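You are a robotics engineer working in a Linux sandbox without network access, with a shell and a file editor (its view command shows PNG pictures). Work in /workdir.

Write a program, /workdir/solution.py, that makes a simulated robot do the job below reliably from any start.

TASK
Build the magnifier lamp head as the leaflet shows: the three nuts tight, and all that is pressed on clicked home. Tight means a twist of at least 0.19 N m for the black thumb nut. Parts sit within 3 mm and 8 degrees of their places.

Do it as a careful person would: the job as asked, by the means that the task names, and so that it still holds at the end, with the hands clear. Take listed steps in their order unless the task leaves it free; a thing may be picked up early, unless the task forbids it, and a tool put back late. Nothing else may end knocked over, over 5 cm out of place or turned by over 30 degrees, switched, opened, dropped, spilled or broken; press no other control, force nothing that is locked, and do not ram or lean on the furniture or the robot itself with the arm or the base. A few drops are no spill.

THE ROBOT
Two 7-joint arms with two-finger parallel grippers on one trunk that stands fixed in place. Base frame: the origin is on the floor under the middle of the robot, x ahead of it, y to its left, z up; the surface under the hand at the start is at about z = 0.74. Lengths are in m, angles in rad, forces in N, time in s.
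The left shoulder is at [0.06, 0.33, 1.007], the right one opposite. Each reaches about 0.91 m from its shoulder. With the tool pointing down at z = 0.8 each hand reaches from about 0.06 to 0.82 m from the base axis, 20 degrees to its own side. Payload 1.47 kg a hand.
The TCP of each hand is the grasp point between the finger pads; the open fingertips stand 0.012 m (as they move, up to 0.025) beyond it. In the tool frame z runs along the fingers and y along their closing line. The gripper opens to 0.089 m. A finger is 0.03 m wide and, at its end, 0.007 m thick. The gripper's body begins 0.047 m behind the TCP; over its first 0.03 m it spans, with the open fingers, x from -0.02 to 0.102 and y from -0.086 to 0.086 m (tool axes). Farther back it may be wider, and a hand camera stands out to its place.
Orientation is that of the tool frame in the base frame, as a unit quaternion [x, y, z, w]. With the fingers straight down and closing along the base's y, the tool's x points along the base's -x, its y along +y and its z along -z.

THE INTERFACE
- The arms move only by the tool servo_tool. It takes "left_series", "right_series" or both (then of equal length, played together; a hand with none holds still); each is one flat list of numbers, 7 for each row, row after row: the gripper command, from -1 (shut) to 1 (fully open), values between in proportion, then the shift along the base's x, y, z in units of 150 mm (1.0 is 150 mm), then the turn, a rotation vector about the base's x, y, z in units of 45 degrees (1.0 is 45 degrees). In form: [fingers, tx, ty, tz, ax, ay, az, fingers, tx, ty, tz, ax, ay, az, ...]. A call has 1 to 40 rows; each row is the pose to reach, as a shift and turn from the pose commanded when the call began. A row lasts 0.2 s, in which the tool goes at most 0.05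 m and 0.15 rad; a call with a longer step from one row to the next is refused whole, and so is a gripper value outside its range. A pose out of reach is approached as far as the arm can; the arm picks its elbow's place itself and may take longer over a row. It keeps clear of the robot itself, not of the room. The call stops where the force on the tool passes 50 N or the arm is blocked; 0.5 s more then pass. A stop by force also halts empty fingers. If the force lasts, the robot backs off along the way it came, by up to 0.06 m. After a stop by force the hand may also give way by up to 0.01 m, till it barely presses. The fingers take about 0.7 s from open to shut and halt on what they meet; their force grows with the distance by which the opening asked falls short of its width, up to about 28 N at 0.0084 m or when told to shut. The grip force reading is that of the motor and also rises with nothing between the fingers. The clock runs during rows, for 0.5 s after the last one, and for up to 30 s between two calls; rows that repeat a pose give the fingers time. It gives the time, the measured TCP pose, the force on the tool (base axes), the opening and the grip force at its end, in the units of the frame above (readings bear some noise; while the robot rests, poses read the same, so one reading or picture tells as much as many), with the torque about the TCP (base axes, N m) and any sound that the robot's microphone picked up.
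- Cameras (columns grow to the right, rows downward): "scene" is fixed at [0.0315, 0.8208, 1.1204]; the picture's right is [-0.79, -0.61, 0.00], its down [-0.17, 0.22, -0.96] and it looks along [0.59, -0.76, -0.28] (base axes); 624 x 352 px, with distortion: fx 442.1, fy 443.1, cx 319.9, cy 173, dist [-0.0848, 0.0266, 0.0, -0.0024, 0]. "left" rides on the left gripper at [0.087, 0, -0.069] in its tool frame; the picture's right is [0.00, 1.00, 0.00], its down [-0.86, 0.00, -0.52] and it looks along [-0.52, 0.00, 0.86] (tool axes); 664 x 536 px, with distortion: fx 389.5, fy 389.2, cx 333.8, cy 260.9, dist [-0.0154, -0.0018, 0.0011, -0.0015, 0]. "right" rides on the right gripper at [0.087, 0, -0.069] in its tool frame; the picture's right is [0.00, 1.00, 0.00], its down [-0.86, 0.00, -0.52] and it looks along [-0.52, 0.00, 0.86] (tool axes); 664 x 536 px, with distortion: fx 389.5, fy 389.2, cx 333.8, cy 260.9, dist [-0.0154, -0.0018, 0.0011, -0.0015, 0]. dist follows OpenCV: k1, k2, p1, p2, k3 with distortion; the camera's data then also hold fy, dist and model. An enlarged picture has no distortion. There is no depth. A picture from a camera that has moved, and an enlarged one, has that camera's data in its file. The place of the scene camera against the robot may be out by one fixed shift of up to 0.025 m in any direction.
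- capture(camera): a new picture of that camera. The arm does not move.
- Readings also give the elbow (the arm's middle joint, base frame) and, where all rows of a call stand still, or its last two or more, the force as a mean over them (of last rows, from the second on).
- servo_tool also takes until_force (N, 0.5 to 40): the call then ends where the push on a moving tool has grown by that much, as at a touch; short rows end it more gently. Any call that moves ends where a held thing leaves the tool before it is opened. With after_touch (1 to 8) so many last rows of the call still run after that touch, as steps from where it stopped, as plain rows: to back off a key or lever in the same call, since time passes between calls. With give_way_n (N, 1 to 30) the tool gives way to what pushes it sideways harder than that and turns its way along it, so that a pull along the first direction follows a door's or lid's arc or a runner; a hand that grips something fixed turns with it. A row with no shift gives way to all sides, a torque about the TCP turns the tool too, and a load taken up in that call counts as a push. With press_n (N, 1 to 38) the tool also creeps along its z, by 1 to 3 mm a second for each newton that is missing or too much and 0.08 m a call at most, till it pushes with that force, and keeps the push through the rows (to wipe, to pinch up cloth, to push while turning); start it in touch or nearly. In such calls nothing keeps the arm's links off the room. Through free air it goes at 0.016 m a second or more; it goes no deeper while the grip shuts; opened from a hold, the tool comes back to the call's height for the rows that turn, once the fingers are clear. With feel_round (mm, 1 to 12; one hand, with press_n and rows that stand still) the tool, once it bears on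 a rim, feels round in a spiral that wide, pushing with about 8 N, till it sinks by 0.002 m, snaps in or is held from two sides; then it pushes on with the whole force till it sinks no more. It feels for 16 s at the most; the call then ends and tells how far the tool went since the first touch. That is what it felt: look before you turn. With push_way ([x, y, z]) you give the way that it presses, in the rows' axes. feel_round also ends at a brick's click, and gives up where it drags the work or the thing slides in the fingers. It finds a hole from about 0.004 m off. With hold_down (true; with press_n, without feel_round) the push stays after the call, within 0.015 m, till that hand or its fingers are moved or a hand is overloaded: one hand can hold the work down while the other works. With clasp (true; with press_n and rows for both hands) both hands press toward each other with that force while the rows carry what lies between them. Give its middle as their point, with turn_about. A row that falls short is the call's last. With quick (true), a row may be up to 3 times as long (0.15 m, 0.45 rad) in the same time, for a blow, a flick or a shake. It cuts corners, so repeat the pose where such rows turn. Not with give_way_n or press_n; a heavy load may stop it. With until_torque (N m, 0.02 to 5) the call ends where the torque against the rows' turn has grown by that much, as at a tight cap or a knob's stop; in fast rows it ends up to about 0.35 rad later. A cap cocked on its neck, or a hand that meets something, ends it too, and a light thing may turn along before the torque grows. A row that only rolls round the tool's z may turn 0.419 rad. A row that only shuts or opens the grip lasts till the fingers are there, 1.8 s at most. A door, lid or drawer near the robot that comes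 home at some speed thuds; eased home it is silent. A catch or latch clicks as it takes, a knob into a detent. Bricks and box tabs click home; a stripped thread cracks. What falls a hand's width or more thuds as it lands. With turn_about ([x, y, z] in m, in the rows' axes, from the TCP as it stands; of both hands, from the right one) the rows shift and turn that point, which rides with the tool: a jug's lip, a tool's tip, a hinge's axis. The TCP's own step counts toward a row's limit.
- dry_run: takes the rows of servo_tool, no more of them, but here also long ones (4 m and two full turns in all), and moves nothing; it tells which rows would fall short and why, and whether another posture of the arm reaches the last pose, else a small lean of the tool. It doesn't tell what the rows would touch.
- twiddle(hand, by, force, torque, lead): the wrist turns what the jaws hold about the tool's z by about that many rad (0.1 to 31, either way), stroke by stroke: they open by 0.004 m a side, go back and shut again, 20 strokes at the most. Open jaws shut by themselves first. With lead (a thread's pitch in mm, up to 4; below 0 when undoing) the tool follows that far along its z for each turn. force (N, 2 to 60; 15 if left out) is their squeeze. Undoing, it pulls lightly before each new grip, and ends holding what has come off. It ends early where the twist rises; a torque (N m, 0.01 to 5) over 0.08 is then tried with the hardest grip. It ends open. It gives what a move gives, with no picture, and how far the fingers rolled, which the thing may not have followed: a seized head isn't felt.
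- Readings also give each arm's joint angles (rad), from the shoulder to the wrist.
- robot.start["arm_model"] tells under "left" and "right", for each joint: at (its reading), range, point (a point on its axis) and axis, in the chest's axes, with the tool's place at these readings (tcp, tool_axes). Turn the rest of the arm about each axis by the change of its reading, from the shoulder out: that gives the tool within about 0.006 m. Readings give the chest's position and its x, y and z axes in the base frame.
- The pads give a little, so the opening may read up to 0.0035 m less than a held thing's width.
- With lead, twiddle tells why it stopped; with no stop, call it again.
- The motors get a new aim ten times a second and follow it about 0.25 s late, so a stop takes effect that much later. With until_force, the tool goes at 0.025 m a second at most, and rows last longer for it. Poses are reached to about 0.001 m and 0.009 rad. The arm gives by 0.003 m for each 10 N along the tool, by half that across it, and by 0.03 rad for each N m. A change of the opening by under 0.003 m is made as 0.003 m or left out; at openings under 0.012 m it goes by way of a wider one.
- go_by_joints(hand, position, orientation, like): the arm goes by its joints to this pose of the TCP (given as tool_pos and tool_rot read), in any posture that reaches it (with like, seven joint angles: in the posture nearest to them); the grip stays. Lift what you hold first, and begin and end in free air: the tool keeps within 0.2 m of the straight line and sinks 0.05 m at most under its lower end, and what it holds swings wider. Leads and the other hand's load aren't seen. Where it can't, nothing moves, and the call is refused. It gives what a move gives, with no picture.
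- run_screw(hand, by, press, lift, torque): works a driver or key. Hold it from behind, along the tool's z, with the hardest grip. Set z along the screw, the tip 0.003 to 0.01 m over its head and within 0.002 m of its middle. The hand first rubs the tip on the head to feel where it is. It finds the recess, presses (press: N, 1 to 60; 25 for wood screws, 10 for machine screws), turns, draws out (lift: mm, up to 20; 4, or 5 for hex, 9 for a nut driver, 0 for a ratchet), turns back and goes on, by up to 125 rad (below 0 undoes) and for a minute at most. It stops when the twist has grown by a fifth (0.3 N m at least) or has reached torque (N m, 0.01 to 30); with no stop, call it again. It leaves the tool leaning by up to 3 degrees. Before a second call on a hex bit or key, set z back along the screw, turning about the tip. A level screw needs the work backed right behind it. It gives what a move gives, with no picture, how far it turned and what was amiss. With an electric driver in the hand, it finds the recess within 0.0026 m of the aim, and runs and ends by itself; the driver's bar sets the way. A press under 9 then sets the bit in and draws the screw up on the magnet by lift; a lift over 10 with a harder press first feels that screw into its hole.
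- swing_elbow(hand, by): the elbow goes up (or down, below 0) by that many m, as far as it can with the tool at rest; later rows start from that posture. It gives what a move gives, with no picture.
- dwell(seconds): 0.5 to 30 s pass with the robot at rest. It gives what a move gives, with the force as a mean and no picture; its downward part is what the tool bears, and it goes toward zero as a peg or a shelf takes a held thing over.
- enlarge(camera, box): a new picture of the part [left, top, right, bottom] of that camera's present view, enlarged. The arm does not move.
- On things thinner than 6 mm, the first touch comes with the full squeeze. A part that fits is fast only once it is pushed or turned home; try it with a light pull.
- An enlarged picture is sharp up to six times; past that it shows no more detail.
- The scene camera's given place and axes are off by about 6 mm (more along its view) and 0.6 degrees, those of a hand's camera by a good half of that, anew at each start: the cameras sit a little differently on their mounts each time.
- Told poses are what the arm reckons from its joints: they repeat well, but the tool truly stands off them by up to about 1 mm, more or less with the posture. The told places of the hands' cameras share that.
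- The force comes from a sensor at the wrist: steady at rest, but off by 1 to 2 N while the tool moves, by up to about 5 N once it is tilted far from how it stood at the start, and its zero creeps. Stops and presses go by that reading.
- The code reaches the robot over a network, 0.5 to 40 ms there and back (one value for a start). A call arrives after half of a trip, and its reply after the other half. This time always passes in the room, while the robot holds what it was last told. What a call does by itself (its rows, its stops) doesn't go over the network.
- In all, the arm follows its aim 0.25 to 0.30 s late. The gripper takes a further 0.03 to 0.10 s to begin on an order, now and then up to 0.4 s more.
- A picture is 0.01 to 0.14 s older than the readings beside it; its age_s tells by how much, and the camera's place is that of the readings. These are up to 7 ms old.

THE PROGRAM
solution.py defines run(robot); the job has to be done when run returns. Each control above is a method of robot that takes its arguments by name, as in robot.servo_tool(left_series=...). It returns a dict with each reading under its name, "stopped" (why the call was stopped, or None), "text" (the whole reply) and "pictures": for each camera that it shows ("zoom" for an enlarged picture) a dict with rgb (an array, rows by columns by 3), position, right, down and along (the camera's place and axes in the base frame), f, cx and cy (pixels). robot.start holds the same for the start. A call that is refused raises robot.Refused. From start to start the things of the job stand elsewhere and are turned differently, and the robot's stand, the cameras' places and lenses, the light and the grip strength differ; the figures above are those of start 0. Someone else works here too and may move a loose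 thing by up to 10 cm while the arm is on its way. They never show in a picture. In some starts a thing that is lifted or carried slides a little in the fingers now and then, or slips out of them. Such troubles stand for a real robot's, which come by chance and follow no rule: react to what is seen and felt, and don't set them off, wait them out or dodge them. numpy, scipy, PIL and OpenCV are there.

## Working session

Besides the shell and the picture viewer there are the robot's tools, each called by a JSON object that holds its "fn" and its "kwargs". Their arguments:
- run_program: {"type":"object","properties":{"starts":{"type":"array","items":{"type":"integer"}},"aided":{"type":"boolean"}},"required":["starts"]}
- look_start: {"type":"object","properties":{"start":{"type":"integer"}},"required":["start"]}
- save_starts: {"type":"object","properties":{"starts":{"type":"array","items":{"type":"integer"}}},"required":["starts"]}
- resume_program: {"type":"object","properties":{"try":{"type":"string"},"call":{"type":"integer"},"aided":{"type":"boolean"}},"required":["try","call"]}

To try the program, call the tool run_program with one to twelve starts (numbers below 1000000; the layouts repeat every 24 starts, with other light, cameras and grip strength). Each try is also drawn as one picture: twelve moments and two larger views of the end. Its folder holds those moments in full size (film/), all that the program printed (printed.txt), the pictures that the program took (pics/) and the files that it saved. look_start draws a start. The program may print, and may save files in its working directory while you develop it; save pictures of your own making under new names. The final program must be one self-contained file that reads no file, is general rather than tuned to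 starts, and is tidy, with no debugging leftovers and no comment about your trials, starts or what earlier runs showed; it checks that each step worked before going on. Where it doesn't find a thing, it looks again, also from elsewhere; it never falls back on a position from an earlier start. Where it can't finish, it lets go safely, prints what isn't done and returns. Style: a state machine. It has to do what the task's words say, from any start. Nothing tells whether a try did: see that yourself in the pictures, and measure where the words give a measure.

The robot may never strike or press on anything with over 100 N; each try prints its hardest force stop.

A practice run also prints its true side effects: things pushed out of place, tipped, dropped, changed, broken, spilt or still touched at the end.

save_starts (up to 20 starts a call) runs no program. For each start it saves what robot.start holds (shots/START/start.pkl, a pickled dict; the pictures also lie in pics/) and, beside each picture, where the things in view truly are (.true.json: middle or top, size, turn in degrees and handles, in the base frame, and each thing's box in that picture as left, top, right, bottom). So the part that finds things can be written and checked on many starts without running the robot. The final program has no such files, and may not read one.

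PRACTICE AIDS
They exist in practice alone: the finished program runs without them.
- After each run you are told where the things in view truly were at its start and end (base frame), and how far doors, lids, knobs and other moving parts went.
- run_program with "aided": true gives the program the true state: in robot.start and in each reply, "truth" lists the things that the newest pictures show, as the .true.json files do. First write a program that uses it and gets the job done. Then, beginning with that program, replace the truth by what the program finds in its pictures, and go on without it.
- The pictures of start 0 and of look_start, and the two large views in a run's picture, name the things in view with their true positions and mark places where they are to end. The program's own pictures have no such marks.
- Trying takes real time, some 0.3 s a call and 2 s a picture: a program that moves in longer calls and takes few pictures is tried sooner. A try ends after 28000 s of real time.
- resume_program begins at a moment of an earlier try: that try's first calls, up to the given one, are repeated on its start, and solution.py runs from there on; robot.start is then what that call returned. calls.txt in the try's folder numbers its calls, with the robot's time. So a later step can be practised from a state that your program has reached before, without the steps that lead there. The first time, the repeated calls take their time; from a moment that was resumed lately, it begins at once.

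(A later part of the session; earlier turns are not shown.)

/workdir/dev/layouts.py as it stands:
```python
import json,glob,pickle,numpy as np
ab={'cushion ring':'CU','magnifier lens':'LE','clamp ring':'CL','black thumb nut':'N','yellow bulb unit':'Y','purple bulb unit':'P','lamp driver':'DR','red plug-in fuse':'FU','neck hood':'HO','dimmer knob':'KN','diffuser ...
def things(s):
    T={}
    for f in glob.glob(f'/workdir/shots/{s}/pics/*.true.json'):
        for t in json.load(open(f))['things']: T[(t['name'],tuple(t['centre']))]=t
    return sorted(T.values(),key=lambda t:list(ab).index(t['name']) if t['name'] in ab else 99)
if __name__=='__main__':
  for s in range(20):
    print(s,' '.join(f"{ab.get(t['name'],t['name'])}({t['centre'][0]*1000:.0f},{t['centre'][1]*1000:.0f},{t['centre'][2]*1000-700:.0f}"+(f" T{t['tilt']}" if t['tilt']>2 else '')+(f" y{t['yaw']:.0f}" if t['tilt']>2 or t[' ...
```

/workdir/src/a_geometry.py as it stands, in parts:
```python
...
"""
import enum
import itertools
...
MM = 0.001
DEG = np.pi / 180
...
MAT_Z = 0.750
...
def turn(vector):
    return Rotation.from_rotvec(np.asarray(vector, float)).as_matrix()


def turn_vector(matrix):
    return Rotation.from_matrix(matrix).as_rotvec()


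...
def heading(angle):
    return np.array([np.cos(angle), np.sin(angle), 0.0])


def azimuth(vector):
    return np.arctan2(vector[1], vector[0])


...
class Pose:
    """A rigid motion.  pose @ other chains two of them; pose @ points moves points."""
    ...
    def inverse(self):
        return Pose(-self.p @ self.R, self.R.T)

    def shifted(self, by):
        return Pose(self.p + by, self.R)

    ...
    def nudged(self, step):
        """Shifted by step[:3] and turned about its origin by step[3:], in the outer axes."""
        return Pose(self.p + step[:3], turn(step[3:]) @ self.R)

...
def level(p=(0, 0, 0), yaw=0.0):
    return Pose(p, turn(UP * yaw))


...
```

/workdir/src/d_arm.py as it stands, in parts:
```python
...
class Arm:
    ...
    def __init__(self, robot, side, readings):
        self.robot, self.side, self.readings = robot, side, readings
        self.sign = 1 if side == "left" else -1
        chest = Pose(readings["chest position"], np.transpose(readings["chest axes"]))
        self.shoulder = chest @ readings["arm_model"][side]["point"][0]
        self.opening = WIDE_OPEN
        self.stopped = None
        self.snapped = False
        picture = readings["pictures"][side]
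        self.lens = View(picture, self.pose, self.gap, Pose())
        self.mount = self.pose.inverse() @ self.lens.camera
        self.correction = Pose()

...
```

View /tmp/a.png

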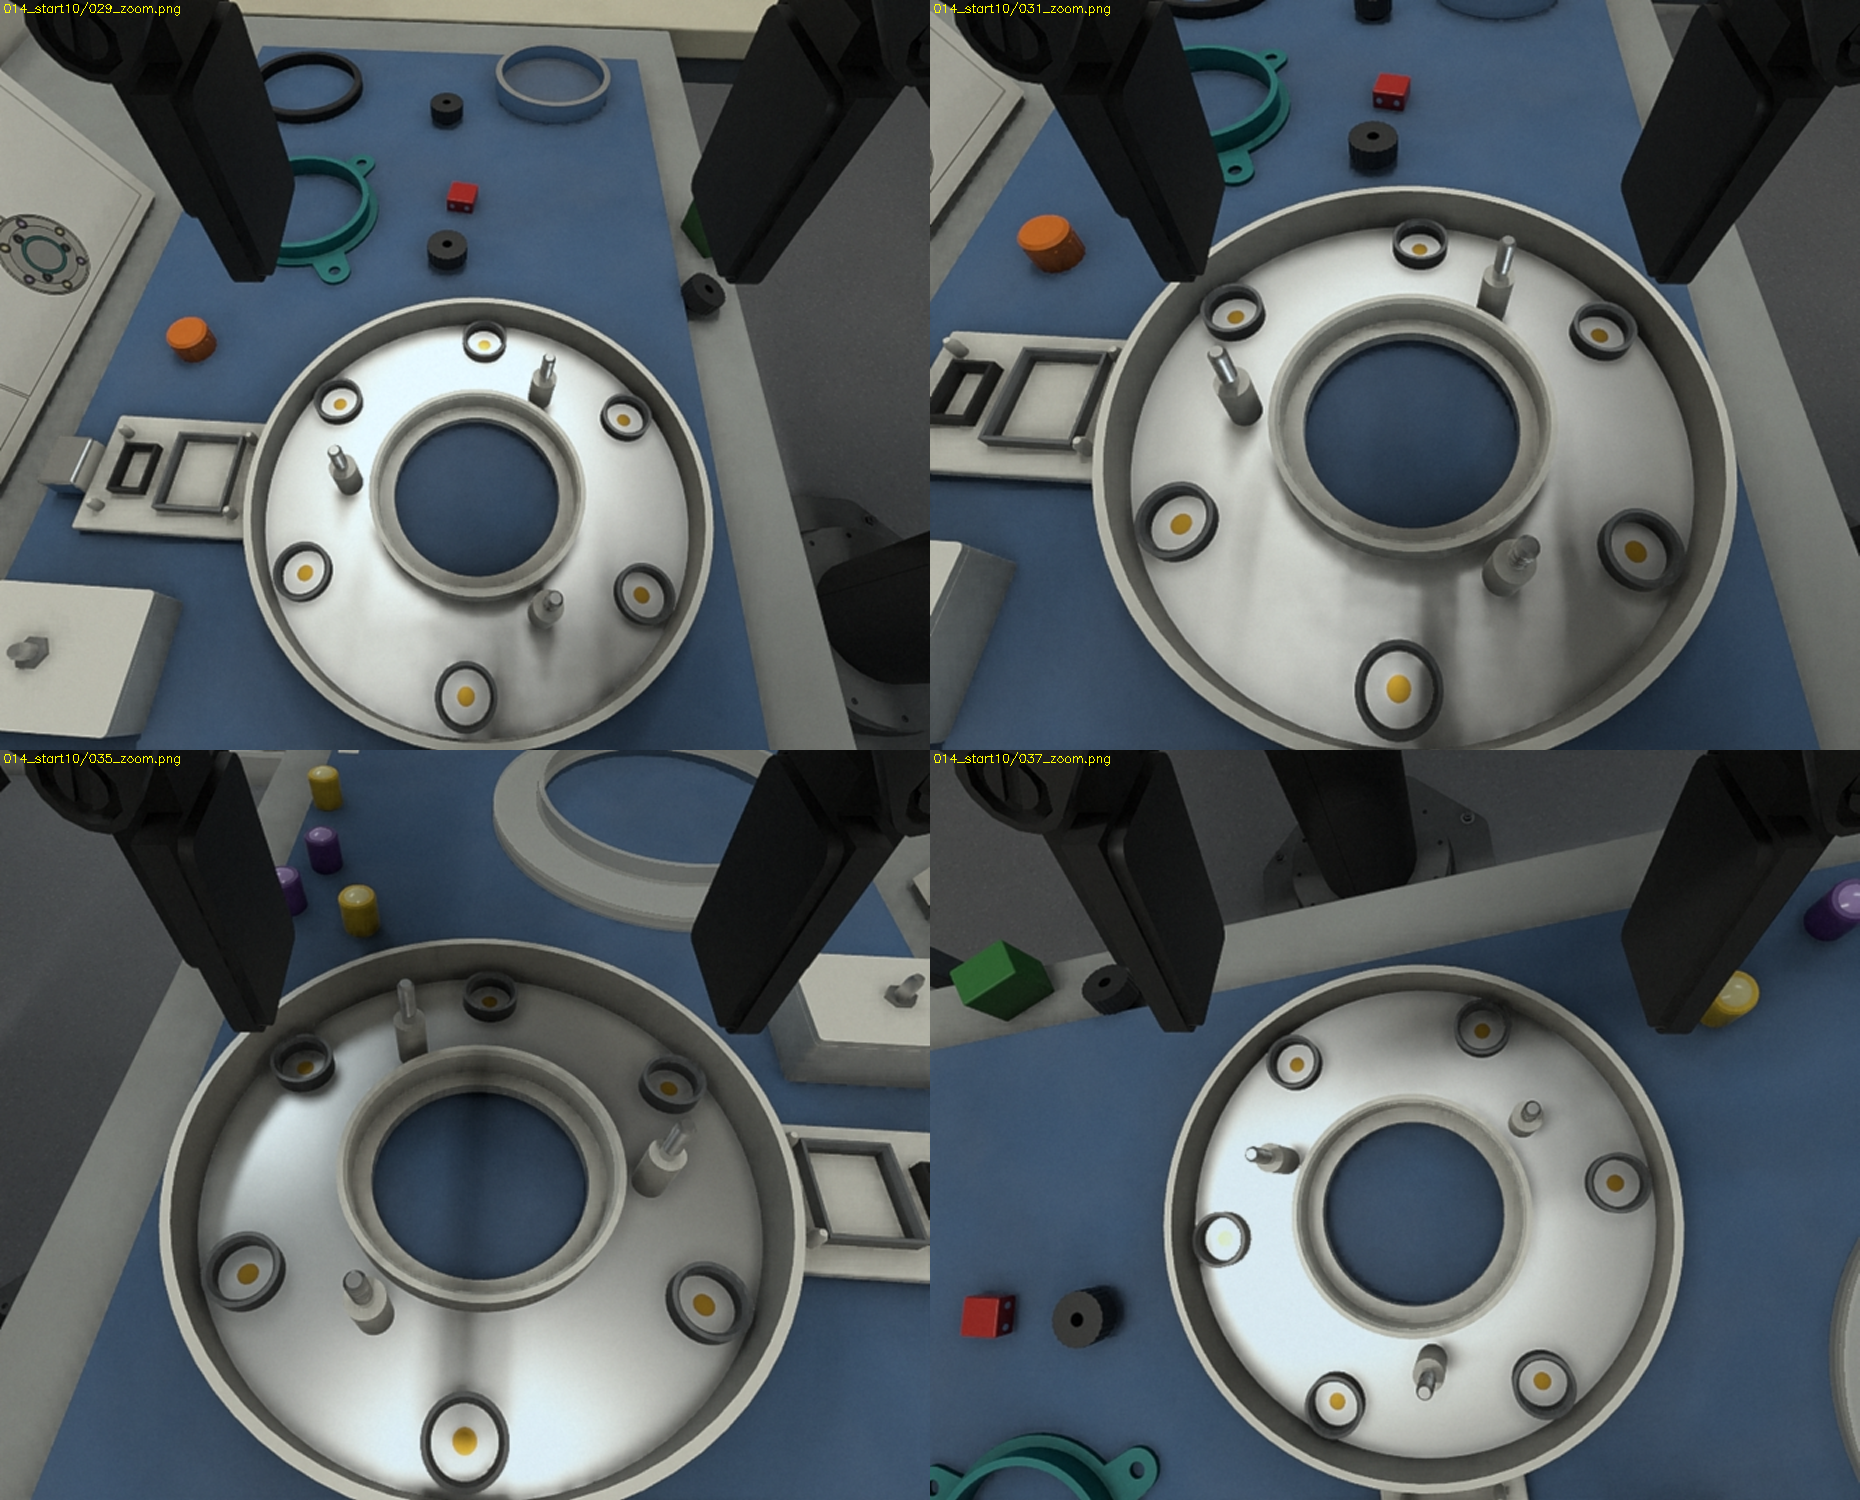

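```bash
cd /workdir/src && cat >> a_geometry.py <<'E'


def slab(start, step, low, high):
    """Where the lines start + t * step enter and leave the span from low to high."""
    step = np.where(np.abs(step) < 1e-9, 1e-9, step)
    a, b = (low - start) / step, (high - start) / step
    return np.minimum(a, b), np.maximum(a, b)


def signed_distance(beyond):
    """The distance from a solid, given how far a point lies beyond each pair of its faces."""
    return np.linalg.norm(np.maximum(beyond, 0), axis=-1) + np.minimum(beyond.max(axis=-1), 0)


class Block:
    """A box between two corners, given in mm."""

    def __init__(self, low, high):
        self.low, self.high = np.minimum(low, high) * MM, np.maximum(low, high) * MM

    def distance(self, points):
        return signed_distance(np.maximum(self.low - points, points - self.high))

    def crossed(self, starts, steps):
        enter, leave = slab(starts, steps, self.low, self.high)
        return np.maximum(enter.max(axis=1), 0) < np.minimum(leave.min(axis=1), 1)

    def skin(self, spacing):
        axes = [np.linspace(a, b, int(np.ceil((b - a) / spacing)) + 1)
                for a, b in zip(self.low, self.high)]
        points = np.stack(np.meshgrid(*axes), axis=-1).reshape(-1, 3)
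        return points[self.distance(points) > -1e-6]


class Tube:
    """An upright tube, given in mm; with no inner radius it is a cylinder."""

    def __init__(self, inner, outer, bottom, top, at=(0, 0)):
        self.inner, self.outer = inner * MM, outer * MM
        self.bottom, self.top = bottom * MM, top * MM
        self.at = np.array(at[:2]) * MM

    def distance(self, points):
        r, z = np.linalg.norm(points[..., :2] - self.at, axis=-1), points[..., 2]
        radial = np.maximum(r - self.outer, self.inner - r if self.inner else -1.0)
        return signed_distance(np.stack([radial, np.maximum(z - self.top, self.bottom - z)], -1))

    def crossed(self, starts, steps):
        enter, leave = slab(starts[:, 2], steps[:, 2], self.bottom, self.top)
        start, step = starts[:, :2] - self.at, steps[:, :2]
        square = (step ** 2).sum(axis=1) + 1e-12
        nearest = -(start * step).sum(axis=1) / square
        miss = ((start + nearest[:, None] * step) ** 2).sum(axis=1)
        outer, inner = (np.sqrt(np.maximum(r ** 2 - miss, 0) / square)
                        for r in (self.outer, self.inner))
        enter = np.maximum(np.maximum(enter, nearest - outer), 0)
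        leave = np.minimum(np.minimum(leave, nearest + outer), 1)
        return (enter < leave) & ((enter < nearest - inner) | (leave > nearest + inner))

    def skin(self, spacing):
        count = max(8, int(2 * np.pi * self.outer / spacing))
        return np.concatenate([circle(r / MM, z / MM, self.at / MM, count)[:, :3]
                               for r in {self.inner, self.outer} for z in (self.bottom, self.top)])


def circle(radius, z, at=(0, 0), count=48, arc=(0, 360)):
    """Rows of a point and its tangent along a level circle that is given in mm."""
    angles = np.radians(arc[0] + (arc[1] - arc[0]) * (np.arange(count) + 0.5) / count)
    cos, sin, zero = np.cos(angles), np.sin(angles), np.zeros(count)
    return np.column_stack([(at[0] + radius * cos) * MM, (at[1] + radius * sin) * MM,
                            zero + z * MM, -sin, cos, zero])


def segment(a, b, count):
    a, b = np.multiply(a, MM), np.multiply(b, MM)
    along = np.linspace(0.12, 0.88, count)[:, None]
    return np.hstack([a + along * (b - a), np.tile((b - a) / np.linalg.norm(b - a), (count, 1))])


def rectangle(half_x, half_y, z, at=(0, 0), count=8):
    corners = [(at[0] + half_x * i, at[1] + half_y * j, z)
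               for i, j in ((1, 1), (-1, 1), (-1, -1), (1, -1), (1, 1))]
    return np.concatenate([segment(a, b, count) for a, b in zip(corners, corners[1:])])


def lathed(*profile):
    """Points on a round thing with this profile of (radius, height) in mm."""
    return np.concatenate([circle(r, z, count=36)[:, :3] for r, z in profile])


def rounded_box(x, y, z, radius):
    """Points on a standing box with rounded edges, given in mm."""
    points = [(np.multiply(corner, np.array([x, y, z]) / 2 - radius) + (0, 0, z / 2)
               + np.multiply(corner, way) / np.linalg.norm(way) * radius) * MM
              for corner in itertools.product((-1, 1), repeat=3)
              for way in itertools.product((0, 1), repeat=3) if any(way)]
    return np.array(points)


class Shape:
    """Solids, the edges that show on them, and points whose hull gives their outline."""

    def __init__(self, solids, edges=(), hull=None):
        self.solids = solids
        self.edges = np.concatenate([np.zeros((0, 6)), *edges])
        self.hull = hull

    def distance(self, points):
        return np.min([solid.distance(points) for solid in self.solids], axis=0)

    def hides(self, points, eye):
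        steps = eye - points
        starts = points + steps * (1 * MM / np.linalg.norm(steps, axis=1, keepdims=True))
        return np.any([solid.crossed(starts, steps) for solid in self.solids], axis=0)

    def skin(self, spacing):
        return np.concatenate([solid.skin(spacing) for solid in self.solids])
E
cat > b_parts.py <<'E'


# ---------------------------------------------------------------------------------------------
# The parts.  Each stands on its own origin; the housing's neck points along its x.
# ---------------------------------------------------------------------------------------------

STUDS = [59.4 * heading(angle * DEG)[:2] for angle in (0, 120, 240)]
SOCKETS = {angle: 82.7 * heading(angle * DEG)[:2] for angle in (30, 150, 270, 330, 90, 210)}
DRIVER_BAY, FUSE_BAY, HOOD_SEAT = (131.0, 0), (162.3, 0), (142.7, 0)

HOUSING = Shape(
    [Tube(38, 99.6, 0, 8), Tube(96.4, 99.6, 0, 28), Tube(45.6, 48.4, 0, 20),
     Block((97, -28, 0), (182, 28, 8)), Block((182, -13, 0), (204, 13, 20)),
     Block((115.4, -18.6, 0), (146.7, 18.6, 13.3)), Block((154.5, -11.5, 0), (170.1, 11.5, 13.3)),
     *(Tube(0, 2.5, 0, 16.2, (x, y)) for x in (112, 173.5) for y in (-18, 18)),
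     *(Tube(9.3, 11.9, 0, 14.5, at) for at in SOCKETS.values()),
     *(Tube(0, 5.5, 0, 29.5, at) for at in STUDS), *(Tube(0, 3, 0, 46, at) for at in STUDS)],
    [circle(99.6, 28, count=90), circle(96.4, 28, count=90), circle(96.4, 8, count=45),
     circle(38, 8, count=30),
     *(circle(r, z, at, count) for at in SOCKETS.values()
       for r, z, count in ((11.9, 14.5, 16), (9.3, 14.5, 16), (3, 8.3, 10))),
     segment((100, 28, 8), (182, 28, 8), 14), segment((100, -28, 8), (182, -28, 8), 14),
     rectangle(15.65, 18.6, 13.3, DRIVER_BAY, 6), rectangle(13.6, 16.6, 13.3, DRIVER_BAY, 6),
     rectangle(7.8, 11.5, 13.3, FUSE_BAY, 5), rectangle(5.6, 9.5, 13.3, FUSE_BAY, 5)])

CUSHION = Shape([Tube(38.4, 45, 0, 9)], [circle(38.4, 9)],
                lathed((43.8, 0), (45, 1.2), (45, 7.8), (43.8, 9)))
LENS = Shape([Tube(40.4, 45, 0, 15), Tube(0, 45, 0, 4)], [circle(40.4, 15), circle(45, 15)])
CLAMP = Shape([Tube(39.2, 43, 0, 13), Tube(39.2, 47.5, 0, 3),
               *(Tube(3.5, 10.5, 0, 3, at) for at in STUDS)],
              [circle(39.2, 13), circle(43, 13), *(circle(3.55, 3, at, 16) for at in STUDS),
               *(circle(10.5, 3, at, 12, (angle - 80, angle + 80))
                 for at, angle in zip(STUDS, (0, 120, 240)))])
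NUT = Shape([Tube(0, 12.2, 3.5, 14), Tube(0, 7, 0, 4)],
            [circle(3.3, 14, count=12), circle(3.3, 0, count=12), circle(7, 0, count=16),
             circle(12.2, 14, count=24)],
            lathed((7, 0), (12.2, 3.5), (12.2, 14)))
BULB = Shape([Tube(0, 9, 0, 17.5)], [circle(6, 17.5, count=24)],
             lathed((8, 0), (9, 1), (9, 16.5), (8, 17.5), (3, 18.3)))
FUSE = Shape([Block((-5, -9, 0), (5, 9, 19))],
             [circle(1.5, 19, (0, y), 10) for y in (-4.5, 4.5)], rounded_box(10, 18, 19, 1))
DRIVER = Shape([Block((-13, -16, 0), (13, 16, 21))],
               [segment((-9, y + side, 21), (9, y + side, 21), 4)
                for y in (-9, -3, 3, 9) for side in (-1.2, 1.2)], rounded_box(26, 32, 21, 1))
HOOD = Shape([Block((-37.5, -24.5, 0), (37.5, 24.5, 28)), Tube(0, 5, 0, 37)],
             [rectangle(37.5, 24.5, 28, count=12)], rounded_box(75, 49, 28, 1))
KNOB = Shape([Tube(0, 10.6, 0, 15.5)], [circle(3, 0, count=16)],
             lathed((10.6, 0), (10.6, 14.3), (9.5, 15.5)))
DIFFUSER = Shape([Tube(72.3, 75, 6, 19), Tube(72.3, 104.5, 6, 8.5), Tube(100, 104.5, 0, 8.5)],
                 [circle(72.3, 19, count=72), circle(75, 19, count=72)],
                 lathed((104.5, 0), (104.5, 8.5)))
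E
cat > c_vision.py <<'E'


# ---------------------------------------------------------------------------------------------
# Pictures, and fitting shapes to them
# ---------------------------------------------------------------------------------------------

def tip_length(gap):
    """How far the fingertips stand beyond the TCP at this opening."""
    return np.sqrt(0.055 ** 2 - (gap / 2 - 0.00895) ** 2) - 0.03004


def fingers(gap):
    half, tip = gap / 2 / MM, tip_length(gap) / MM
    return Shape([block for side in (1, -1) for block in (
        Block((-16, side * half, tip - 39), (16, side * (half + 7), tip)),
        Block((-8, side * (half + 7), tip - 39), (8, side * (half + 13), tip - 8)),
        Block((-18, side * max(half - 16, 0), -47), (18, side * (half + 32), tip - 39)))])


class View:
    """One picture of a hand's camera, with the camera's corrected pose."""

    def __init__(self, picture, tool, gap, correction):
        self.rgb, self.tool, self.gap = picture["rgb"], tool, gap
        self.f, self.c = picture["f"], np.array([picture["cx"], picture["cy"]])
        axes = np.transpose([picture["right"], picture["down"], picture["along"]])
        self.told = Pose(picture["position"], Rotation.from_matrix(axes).as_matrix())
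        self.camera = self.told @ correction

    @functools.cached_property
    def tone(self):
        return cv2.GaussianBlur(np.sqrt(self.rgb.astype(np.float32) + 4), (0, 0), 0.7)

    def project(self, points):
        local = (points - self.camera.p) @ self.camera.R
        return local[..., :2] / np.maximum(local[..., 2:], 1e-3) * self.f + self.c

    def depth(self, points):
        return (points - self.camera.p) @ self.camera.R[:, 2]

    def rays(self, pixels):
        flat = (np.asarray(pixels, float) - self.c) / self.f
        return np.concatenate([flat, np.ones_like(flat[..., :1])], axis=-1) @ self.camera.R.T

    def planes(self, pixels, normals):
        """The normals of the planes through the camera and lines in the picture."""
        offset = -(normals * (pixels - self.c)).sum(axis=-1, keepdims=True) / self.f
        planes = np.concatenate([normals, offset], axis=-1) @ self.camera.R.T
        return planes / np.linalg.norm(planes, axis=-1, keepdims=True)

    def shows(self, points, cover=()):
        """Which points are in the frame and hidden by neither the fingers nor the cover."""
        pixels = self.project(points)
        shown = np.all((pixels > 4) & (pixels < np.array(self.rgb.shape[1::-1]) - 5), axis=1)
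        for shape, pose in [(fingers(self.gap), self.tool), *cover]:
            inward = pose.inverse()
            shown &= ~shape.hides(inward @ points, inward @ self.camera.p)
        return shown

    @functools.cached_property
    def unobstructed(self):
        """1 for the pixels that look past the fingers."""
        height, width = self.rgb.shape[:2]
        pixels = np.stack(np.meshgrid(np.arange(2, width, 4), np.arange(2, height, 4)), axis=-1)
        shown = self.shows(self.camera.p + 0.3 * self.rays(pixels.reshape(-1, 2)))
        mask = cv2.erode(shown.reshape(pixels.shape[:2]).astype(np.float32), np.ones((5, 5)))
        return cv2.resize(mask, (width, height), interpolation=cv2.INTER_NEAREST)

    def sample(self, image, pixels):
        pixels = pixels.astype(np.float32)
        return cv2.remap(image, pixels[..., 0], pixels[..., 1], cv2.INTER_LINEAR)


def outline(view, points, count=48):
    """Rows of a point and its tangent, spread evenly round the outline of a convex hull."""
    pixels = view.project(points)
    order = cv2.convexHull(pixels.astype(np.float32), returnPoints=False)[:, 0]
    order = np.append(order, order[0])
    run = np.concatenate([[0], np.cumsum(np.linalg.norm(np.diff(pixels[order], axis=0), axis=1))])
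    stations = (np.arange(count) + 0.5) / count * run[-1]
    side = np.searchsorted(run, stations) - 1
    a, b = points[order[side]], points[order[side + 1]]
    share = (stations - run[side]) / (run[side + 1] - run[side])
    return np.hstack([a + share[:, None] * (b - a),
                      (b - a) / np.linalg.norm(b - a, axis=1, keepdims=True)])


def trace(view, shape, pose, window, cover=()):
    """Seeks the picture's edges within a window of the shape's visible ones.

    Gives the shape's points, the planes through the camera in which their edges were seen,
    and for each whether an edge was seen at all.
    """
    edges = np.hstack([pose @ shape.edges[:, :3], shape.edges[:, 3:] @ pose.R.T])
    edges = edges[~shape.hides(shape.edges[:, :3], pose.inverse() @ view.camera.p)]
    if shape.hull is not None:
        edges = np.vstack([edges, outline(view, pose @ shape.hull)])
    edges = edges[view.shows(edges[:, :3], cover)]
    if not len(edges):
        return np.zeros((0, 3)), np.zeros((0, 3)), np.zeros(0, bool)
    points = edges[:, :3]
    pixels = view.project(points)
    along = view.project(points + 1e-4 * edges[:, 3:]) - pixels
    along /= np.linalg.norm(along, axis=1, keepdims=True) + 1e-12
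    normals = along[:, ::-1] * (1, -1)
    spacing = np.maximum(window * view.f / view.depth(points), 1.5) / 10
    offsets = spacing[:, None] * np.arange(-11, 12)
    middle = pixels[:, None] + offsets[..., None] * normals[:, None]
    reach = np.maximum(spacing, 0.8)[:, None, None] * normals[:, None]
    change = sum(view.sample(view.tone, middle + reach + aside * along[:, None])
                 - view.sample(view.tone, middle - reach + aside * along[:, None])
                 for aside in (-1.5, 0, 1.5))
    strength = np.linalg.norm(change, axis=2) / 3
    before, at, after = strength[:, :-2], strength[:, 1:-1], strength[:, 2:]
    merit = np.sqrt(at) * ((at >= before) & (at >= after) & (at > 0.3))
    best = (merit * np.exp(-0.5 * (np.arange(-10, 11) / 7) ** 2)).argmax(axis=1)
    pick = np.arange(len(points)), best
    fraction = 0.5 * (before - after)[pick] / np.minimum((before - 2 * at + after)[pick], -1e-6)
    found = pixels + (spacing * (best - 10 + np.clip(fraction, -1, 1)))[:, None] * normals
    return points, view.planes(found, normals), merit[pick] > 0


@dataclass
class Fit:
    pose: Pose
    matched: int
    visible: int

    @property
    def share(self):
        return self.matched / max(self.visible, 1)

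    @property
    def merit(self):
        return self.matched - 0.5 * self.visible


def fit(views, shape, pose, freedom, windows, cover=(), axes=np.eye(3)):
    """Moves the shape until its edges lie on those of the pictures.

    freedom says how far it may be from the given pose, along and about the given axes.
    """
    both = np.kron(np.eye(2), axes)
    stiffness = both @ np.diag(1 / np.square(freedom)) @ both.T
    moved = np.zeros(6)
    for window in np.multiply(windows, MM):
        traces = [trace(view, shape, pose, window, cover) for view in views]
        points, planes, seen = (np.concatenate(column) for column in zip(*traces))
        eyes = np.repeat([view.camera.p for view in views], [len(t[0]) for t in traces], axis=0)
        misses = (planes * (points - eyes)).sum(axis=1)
        slopes = np.hstack([planes, np.cross(points - pose.p, planes)])
        step = np.zeros(6)
        for _ in range(4):
            scale = 0.3 * window
            weights = seen / (1 + ((misses + slopes @ step) / scale) ** 2) ** 2 / (3 * scale) ** 2
            step = -np.linalg.solve(slopes.T * weights @ slopes + stiffness,
                                    slopes.T * weights @ misses + stiffness @ moved)
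        pose, moved = pose.nudged(step), moved + step
    return Fit(pose, int((seen & (np.abs(misses + slopes @ step) < 0.5 * window)).sum()), len(seen))


def calibrate(views, pose, cover):
    """How a camera truly sits on its mount, from views all round the housing at this pose.

    Gives the correction to the camera's told pose and the housing's pose, or None.
    """
    sights = []
    for view in views:
        result = find_housing([view], pose, cover, loose=True)
        if result:
            moved = [(shape, result.pose @ pose.inverse() @ at) for shape, at in cover]
            points, planes, seen = trace(view, HOUSING, result.pose, 0.8 * MM, moved)
            sights.append((view.told, result.pose.inverse() @ points[seen],
                           planes[seen] @ view.camera.R))
    if len(sights) < len(views) - 1:
        return None

    def unpack(x):
        return Pose(x[:3], turn(x[3:6])), pose.nudged(np.array([x[6], x[7], 0, 0, 0, x[8]]))

    def misses(x):
        correction, housing = unpack(x)
        sways = x[9:].reshape(-1, 3)
        rows = [(planes * ((told.shifted(sway) @ correction).inverse() @ housing @ points))
                .sum(axis=1) / (0.3 * MM) for (told, points, planes), sway in zip(sights, sways)]
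        return np.concatenate([*rows, x[:3] / (5 * MM), x[3:6] / (0.5 * DEG), x[9:] / (0.4 * MM)])

    solution = least_squares(misses, np.zeros(9 + 3 * len(sights)), x_scale=1e-3)
    return unpack(least_squares(misses, solution.x, x_scale=1e-3, loss="soft_l1").x)


class Chart:
    """A level grid over a stretch of the bench, onto which pictures are laid."""

    CELL = 1.5 * MM

    def __init__(self, low, high):
        self.low = np.array(low[:2], float)
        self.x, self.y = np.meshgrid(*(np.arange(a, b, self.CELL) for a, b in zip(low, high)))

    def points(self, z):
        return np.stack([self.x, self.y, np.full_like(self.x, z)], axis=-1)

    def blend(self, views, z, images):
        """The mean over the views of an image of each, as it falls on the plane at z."""
        total, count = 0.0, 0.0
        for view, image in zip(views, images):
            pixels = view.project(self.points(z))
            shown = view.sample(view.unobstructed, pixels)
            total, count = total + view.sample(image, pixels) * shown, count + shown
        return total / np.maximum(count, 1)

    def grain(self, views, z):
        """Edges at the height z, as complex numbers whose angle is twice that of the edge."""
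        total, count = 0.0, 0.0
        for view in views:
            pixels = view.project(self.points(z))
            shown = cv2.erode(view.sample(view.unobstructed, pixels), np.ones((3, 3)))
            tone = view.sample(view.tone, pixels)
            slope = cv2.Sobel(tone, cv2.CV_32F, 1, 0) + 1j * cv2.Sobel(tone, cv2.CV_32F, 0, 1)
            tensor = (slope ** 2).sum(axis=2)
            total, count = total - shown * tensor / (np.abs(tensor) + 8), count + shown
        return total / np.maximum(count, 1)

    def peaks(self, score, least, spacing, most=6):
        score = score.copy()
        for _ in range(most):
            index = np.unravel_index(score.argmax(), score.shape)
            if score[index] < least:
                return
            yield np.array([self.x[index], self.y[index]]), index
            score[np.hypot(self.x - self.x[index], self.y - self.y[index]) < spacing] = -np.inf

    def search(self, views, shape, z, yaws=(0.0,)):
        """Poses standing at z where the pictures show the shape's topmost edges, best first."""
        top = shape.edges[:, 2].max()
        edges = shape.edges[shape.edges[:, 2] > top - 0.5 * MM]
        grain = self.grain(views, z + top)
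        half = int(np.linalg.norm(edges[:, :2], axis=1).max() / self.CELL) + 4
        scores = []
        for yaw in yaws:
            cells = np.round((level(yaw=yaw) @ edges[:, :3])[:, :2] / self.CELL).astype(int) + half
            stencil = np.zeros((2 * half + 1,) * 2, complex)
            np.add.at(stencil, (cells[:, 1], cells[:, 0]),
                      np.exp(2j * (np.arctan2(edges[:, 4], edges[:, 3]) + yaw)) / len(edges))
            scores.append(sum(cv2.filter2D(part(grain).astype(np.float32), -1, part(stencil),
                                           borderType=cv2.BORDER_CONSTANT)
                              for part in (np.real, np.imag)))
        return [level((*place, z), yaws[np.array(scores)[(slice(None), *index)].argmax()])
                for place, index in self.peaks(np.max(scores, axis=0), 0.15, 0.03)]


def find_housing(views, near, cover=(), loose=False, radius=0.02):
    """The housing's fit within a radius of this pose; cover is what sits in it there."""
    freedom = (0.01, 0.01, 0.01, 0.02, 0.02, 0.2) if loose else (0.01, 0.01, 1e-3, 1e-3, 1e-3, 0.2)
    chart = Chart(near.p[:2] - radius - 0.105, near.p[:2] + radius + 0.105)
    for centre in chart.search(views, HOUSING, MAT_Z)[:2]:
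        fits = []
        for yaw in near.yaw + DEG * np.array([0, 4, -4, 8, -8, 12, -12, 17, -17, 22, -22]):
            pose = level(centre.p, yaw)
            moved = [(shape, pose @ near.inverse() @ at) for shape, at in cover]
            fits.append(fit(views, HOUSING, pose, freedom, (5, 4, 3, 2, 1.5, 1, 0.8, 0.8), moved))
            if fits[-1].share > 0.72:
                break
        best = max(fits, key=lambda result: result.share)
        if best.share > 0.55 and best.matched > 100:
            return best
    return None
E
sed -i 's/^import enum/import enum\nimport functools/' a_geometry.py
cd ../dev && cat > data.py <<'E'
import pickle,glob,sys,time,numpy as np,cv2
np.set_printoptions(precision=2,suppress=True,linewidth=190)
import os
for f in sorted(glob.glob('/workdir/src/[a-z]_*.py')): exec(compile(open(f).read(),f,'exec'))
def load(run):
    D=pickle.load(open(f'/workdir/runs/{run}/data.pkl','rb'))
    for l in D['log']:
        l['pic']['rgb']=cv2.imdecode(l['pic']['rgb'],1)
    return D
def mk(l,corr=None): return View(l['pic'],Pose(l['p'],l['R']),l['gap'],corr or Pose())
RUNS=['013_start2']+[f'014_start{s}' for s in (4,6,10,11,14,16)]
def draw(v,shape,pose,cover=(),sc=1.0,window=0.8e-3,im=None):
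    if im is None: im=cv2.resize(v.rgb[...,::-1],None,fx=sc,fy=sc,interpolation=cv2.INTER_CUBIC)
    P,pl,seen=trace(v,shape,pose,window,cover); m=np.abs((pl*(P-v.camera.p)).sum(1))<window/2
    for u,s in zip((v.project(P)+0.5)*sc-0.5,seen&m): cv2.circle(im,(int(u[0]*16),int(u[1]*16)),20,(0,255,0) if s else (0,0,255),-1,cv2.LINE_AA,4)
    return im
def grid(ims,cols):
    while len(ims)%cols: ims=ims+[ims[0]*0]
    return np.vstack([np.hstack(ims[i:i+cols]) for i in range(0,len(ims),cols)])
def htrue(D):
    h=[t for t in D['truth'] if t['name']=='neck hood'][0]['centre']; return level((h[0]-0.163,h[1]-0.08,0.75))
E
cat > t1.py <<'E'
exec(open('/workdir/dev/data.py').read())
C={}
for run in RUNS:
    D=load(run); H=htrue(D)
    for side in('left','right'):
        t=time.time()
        vs=[mk(l) for l in D['log'] if l['side']==side and l['label']=='housing']
        c,h=calibrate(vs,H,[]); C[run,side]=(c.p,c.R,h.p,h.R)
        c2,h2=calibrate(vs[:4],H,[])
        print(run,side,c.p*1e3,turn_vector(c.R)/DEG,(h.p-H.p)[:2]*1e3,round(h.yaw/DEG,2),'| 4 views',(c2.p-c.p)*1e3,(turn_vector(c2.R)-turn_vector(c.R))/DEG,round(time.time()-t,1))
        vs=[mk(l,c) for l in D['log'] if l['side']==side and l['label']=='housing']
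        fs=[fit([v],HOUSING,h,(0.01,0.01,1e-3,1e-3,1e-3,0.2),(1.5,1,.8,.8)) for v in vs]
        print('   ',np.array([f.share for f in fs]),np.abs([(f.pose.p-h.p)*1e3 for f in fs]).max(0))
pickle.dump(C,open('cal.pkl','wb'))
cv2.imwrite('/tmp/a.png',grid([draw(v,HOUSING,f.pose,sc=1.4) for v,f in list(zip(vs,fs))[3:7]],2))
E
python3 t1.py
```

```text
Traceback (most recent call last):
  File "/workdir/dev/t1.py", line 8, in <module>
    c,h=calibrate(vs,H,[]); C[run,side]=(c.p,c.R,h.p,h.R)
    ^^^
TypeError: cannot unpack non-iterable NoneType object
```

```bash
cd /workdir/dev && cat > t2.py <<'E'
exec(open('/workdir/dev/data.py').read())
D=load(RUNS[0]); H=htrue(D); ims=[]
for l in [l for l in D['log'] if l['label']=='housing'][:4]:
    v=mk(l); ch=Chart(H.p[:2]-0.125,H.p[:2]+0.125); c=ch.search([v],HOUSING,MAT_Z); print([(x.p-H.p)*1e3 for x in c])
    f=fit([v],HOUSING,c[0] if c else H,(0.01, 0.01, 0.01, 0.02, 0.02, 0.2),(5, 4, 3, 2, 1.5, 1, 0.8, 0.8)); print(f.share,f.visible,(f.pose.p-H.p)*1e3)
    ims.append(draw(v,HOUSING,f.pose,sc=1.4))
cv2.imwrite('/tmp/a.png',grid(ims,2))
E
python3 t2.py
```

```text
[array([4., 1., 0.]), array([-26. ,  -0.5,   0. ]), array([50.5, 13. ,  0. ]), array([-48.5, -24.5,   0. ]), array([10., 61.,  0.]), array([ 46., -20.,   0.])]
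0.38126009693053314 619 [1.55 1.12 3.05]
[array([1., 4., 0.]), array([ 14.5, -23. ,   0. ]), array([-11. , -42.5,   0. ]), array([-11.,  49.,   0.]), array([-11. , -72.5,   0. ]), array([ 44.5, -35. ,   0. ])]
0.4 620 [0.78 1.19 2.49]
[array([-2.,  1.,  0.]), array([ 26.5, -17. ,   0. ]), array([  1., -56.,   0.]), array([-33.5,  37. ,   0. ]), array([-12.5, -27.5,   0. ]), array([ 56.5, -24.5,   0. ])]
0.39959839357429716 498 [0.36 0.97 3.38]
[array([ 1. , -3.5,  0. ]), array([-9.5, 25. ,  0. ]), array([-11., -47.,   0.]), array([ 53.5, -14. ,   0. ]), array([-11.,  55.,   0.]), array([46. , 41.5,  0. ])]
0.4211382113821138 615 [ 0.8  -0.5   1.77]
```

View /tmp/a.png

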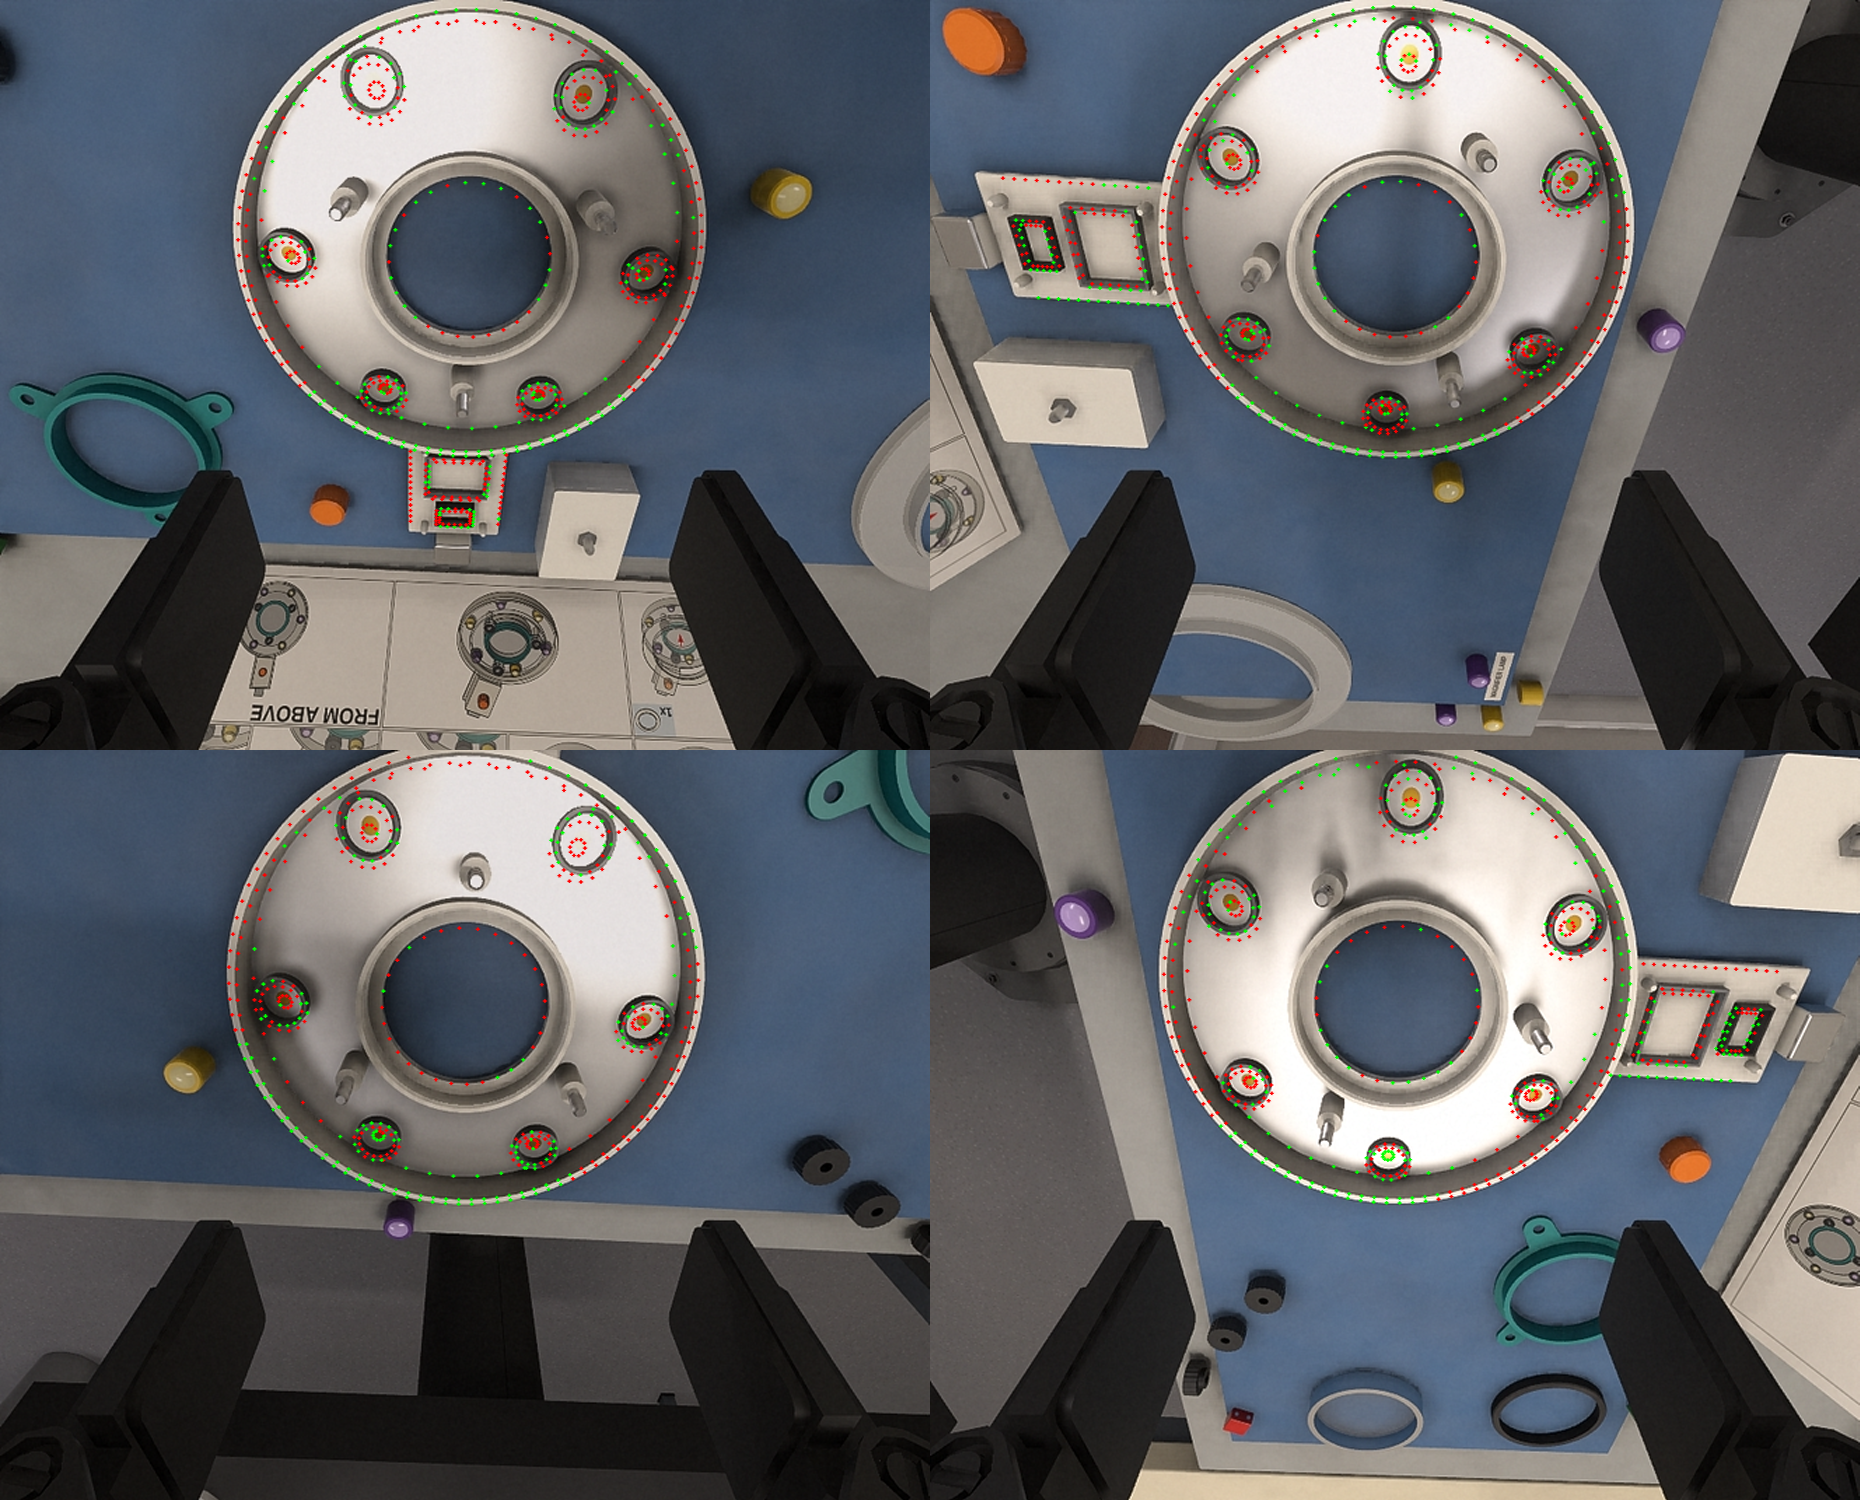

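```bash
cd /workdir/dev && cat > t3.py <<'E'
exec(open('/workdir/dev/data.py').read())
def dots(v):
    a=v.rgb.astype(float); s=(a[...,0]-a[...,2])/(a[...,0]+a[...,2]+20); m=(s>0.3)&(a[...,1]>0.55*a[...,0])
    n,l,st,c=cv2.connectedComponentsWithStats(m.astype(np.uint8)); return [c[i] for i in range(1,n) if 30<st[i,4]<400]
for run in RUNS:
  D=load(run); H=htrue(D)
  for side in('left','right'):
    vs=[mk(l) for l in D['log'] if l['side']==side and l['label']=='housing']; obs=[]
    for k,v in enumerate(vs):
        for u in dots(v):
            d=v.rays(u); P=v.camera.p+d*(0.7583-v.camera.p[2])/d[2]-H.p; r=np.hypot(*P[:2]); a=np.degrees(azimuth(P))
            if abs(r-0.084)<0.012: obs.append((k,u,np.radians(round((a-30)/60)*60+30)))
    def res(x):
        out=[]
        for k,v in enumerate(vs): v.camera=v.told.shifted(x[11+3*k:14+3*k])@Pose(x[5:8],turn(x[8:11]))
        for k,u,a in obs: out+=list(vs[k].project(np.array([x[0]+x[3]*np.cos(a+x[4]),x[1]+x[3]*np.sin(a+x[4]),x[2]]))-u)
        return np.r_[out,x[5:8]/0.005*0.3,x[8:11]/0.008*0.3,x[11:]/0.0003*0.3,(x[2]-0.7583)/0.0002*0.3]
    s=least_squares(res,np.r_[H.p[:2],0.758,0.083,0,np.zeros(6+3*len(vs))],x_scale=1e-3,loss='soft_l1',f_scale=0.4)
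    print(run,side,len(obs),(s.x[:2]-H.p[:2])*1e3,s.x[2:11]*1e3,np.median(np.abs(res(s.x)[:2*len(obs)])).round(2))
from layouts import things
import collections
sz=collections.defaultdict(collections.Counter)
for s in range(20):
    for t in things(s): sz[t['name']][tuple(t['size'])]+=1
for k,v in sz.items(): print(k,dict(v))
E
python3 t3.py
```

```text
013_start2 left 38 [0.74 0.44] [758.32  84.     1.81  -0.48  -0.61   3.29   0.38   0.42  -1.48] 0.07
013_start2 right 30 [1.51 0.77] [758.3   84.36  -0.58  -0.4   -2.73   1.3   -7.7   -9.02   3.85] 0.08
014_start4 left 38 [-0.    0.32] [758.34  83.88   2.18   1.69   0.61   2.69   2.87  -1.23   1.01] 0.07
014_start4 right 31 [-0.49 -0.35] [758.26  83.85   2.63  -3.     1.14  -1.38  -0.67   1.89   2.26] 0.07
014_start6 left 37 [ 0.55 -0.19] [758.37  83.88   5.93   1.82   1.41   3.16   0.06  -3.79  -3.9 ] 0.1
014_start6 right 30 [ 0.01 -0.1 ] [758.3   83.92   1.16   1.45  -1.12  -0.24  -3.38   3.29   3.15] 0.09
014_start10 left 37 [0.17 0.1 ] [758.28  83.56  -1.49   6.73   0.31   1.74   6.23  -2.37  -1.69] 0.09
014_start10 right 37 [-0.29 -1.09] [758.28  83.73  -2.92   1.33   1.15   3.54   2.93   2.47  12.28] 0.09
014_start11 left 38 [-0.35  1.17] [758.32  84.09   1.54   0.59  -0.58  -1.2    1.12   0.83  -2.67] 0.12
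014_start11 right 35 [ 0.75 -0.38] [758.26  83.47  -2.49  -0.01  -1.35   0.03  -0.13   3.5   -0.92] 0.07
014_start14 left 38 [-0.32 -0.05] [758.33  83.8    0.64  -1.89  -0.64   0.8   -2.92  -3.5    0.44] 0.06
014_start14 right 36 [-0.69  1.54] [758.31  83.82   1.3   -2.68  -2.15   2.77  -2.6    1.22   0.2 ] 0.06
014_start16 left 37 [-0.73 -0.46] [758.38  83.72  -0.56   1.27   2.48   1.09  -0.32   4.07   1.46] 0.08
014_start16 right 36 [-1.71  0.06] [758.25  84.48  -4.23  -1.62   0.77  -4.3   -4.75  -4.79  -2.04] 0.07
cushion ring {(0.09, 0.09, 0.009): 20}
magnifier lens {(0.09, 0.09, 0.015): 20}
clamp ring {(0.123, 0.118, 0.013): 20}
black thumb nut {(0.025, 0.024, 0.014): 60}
yellow bulb unit {(0.018, 0.018, 0.018): 60}
purple bulb unit {(0.018, 0.018, 0.018): 59}
lamp driver {(0.032, 0.026, 0.021): 20}
red plug-in fuse {(0.018, 0.01, 0.019): 20}
neck hood {(0.049, 0.075, 0.037): 20}
dimmer knob {(0.022, 0.021, 0.016): 20}
diffuser ring {(0.209, 0.209, 0.019): 1}
```

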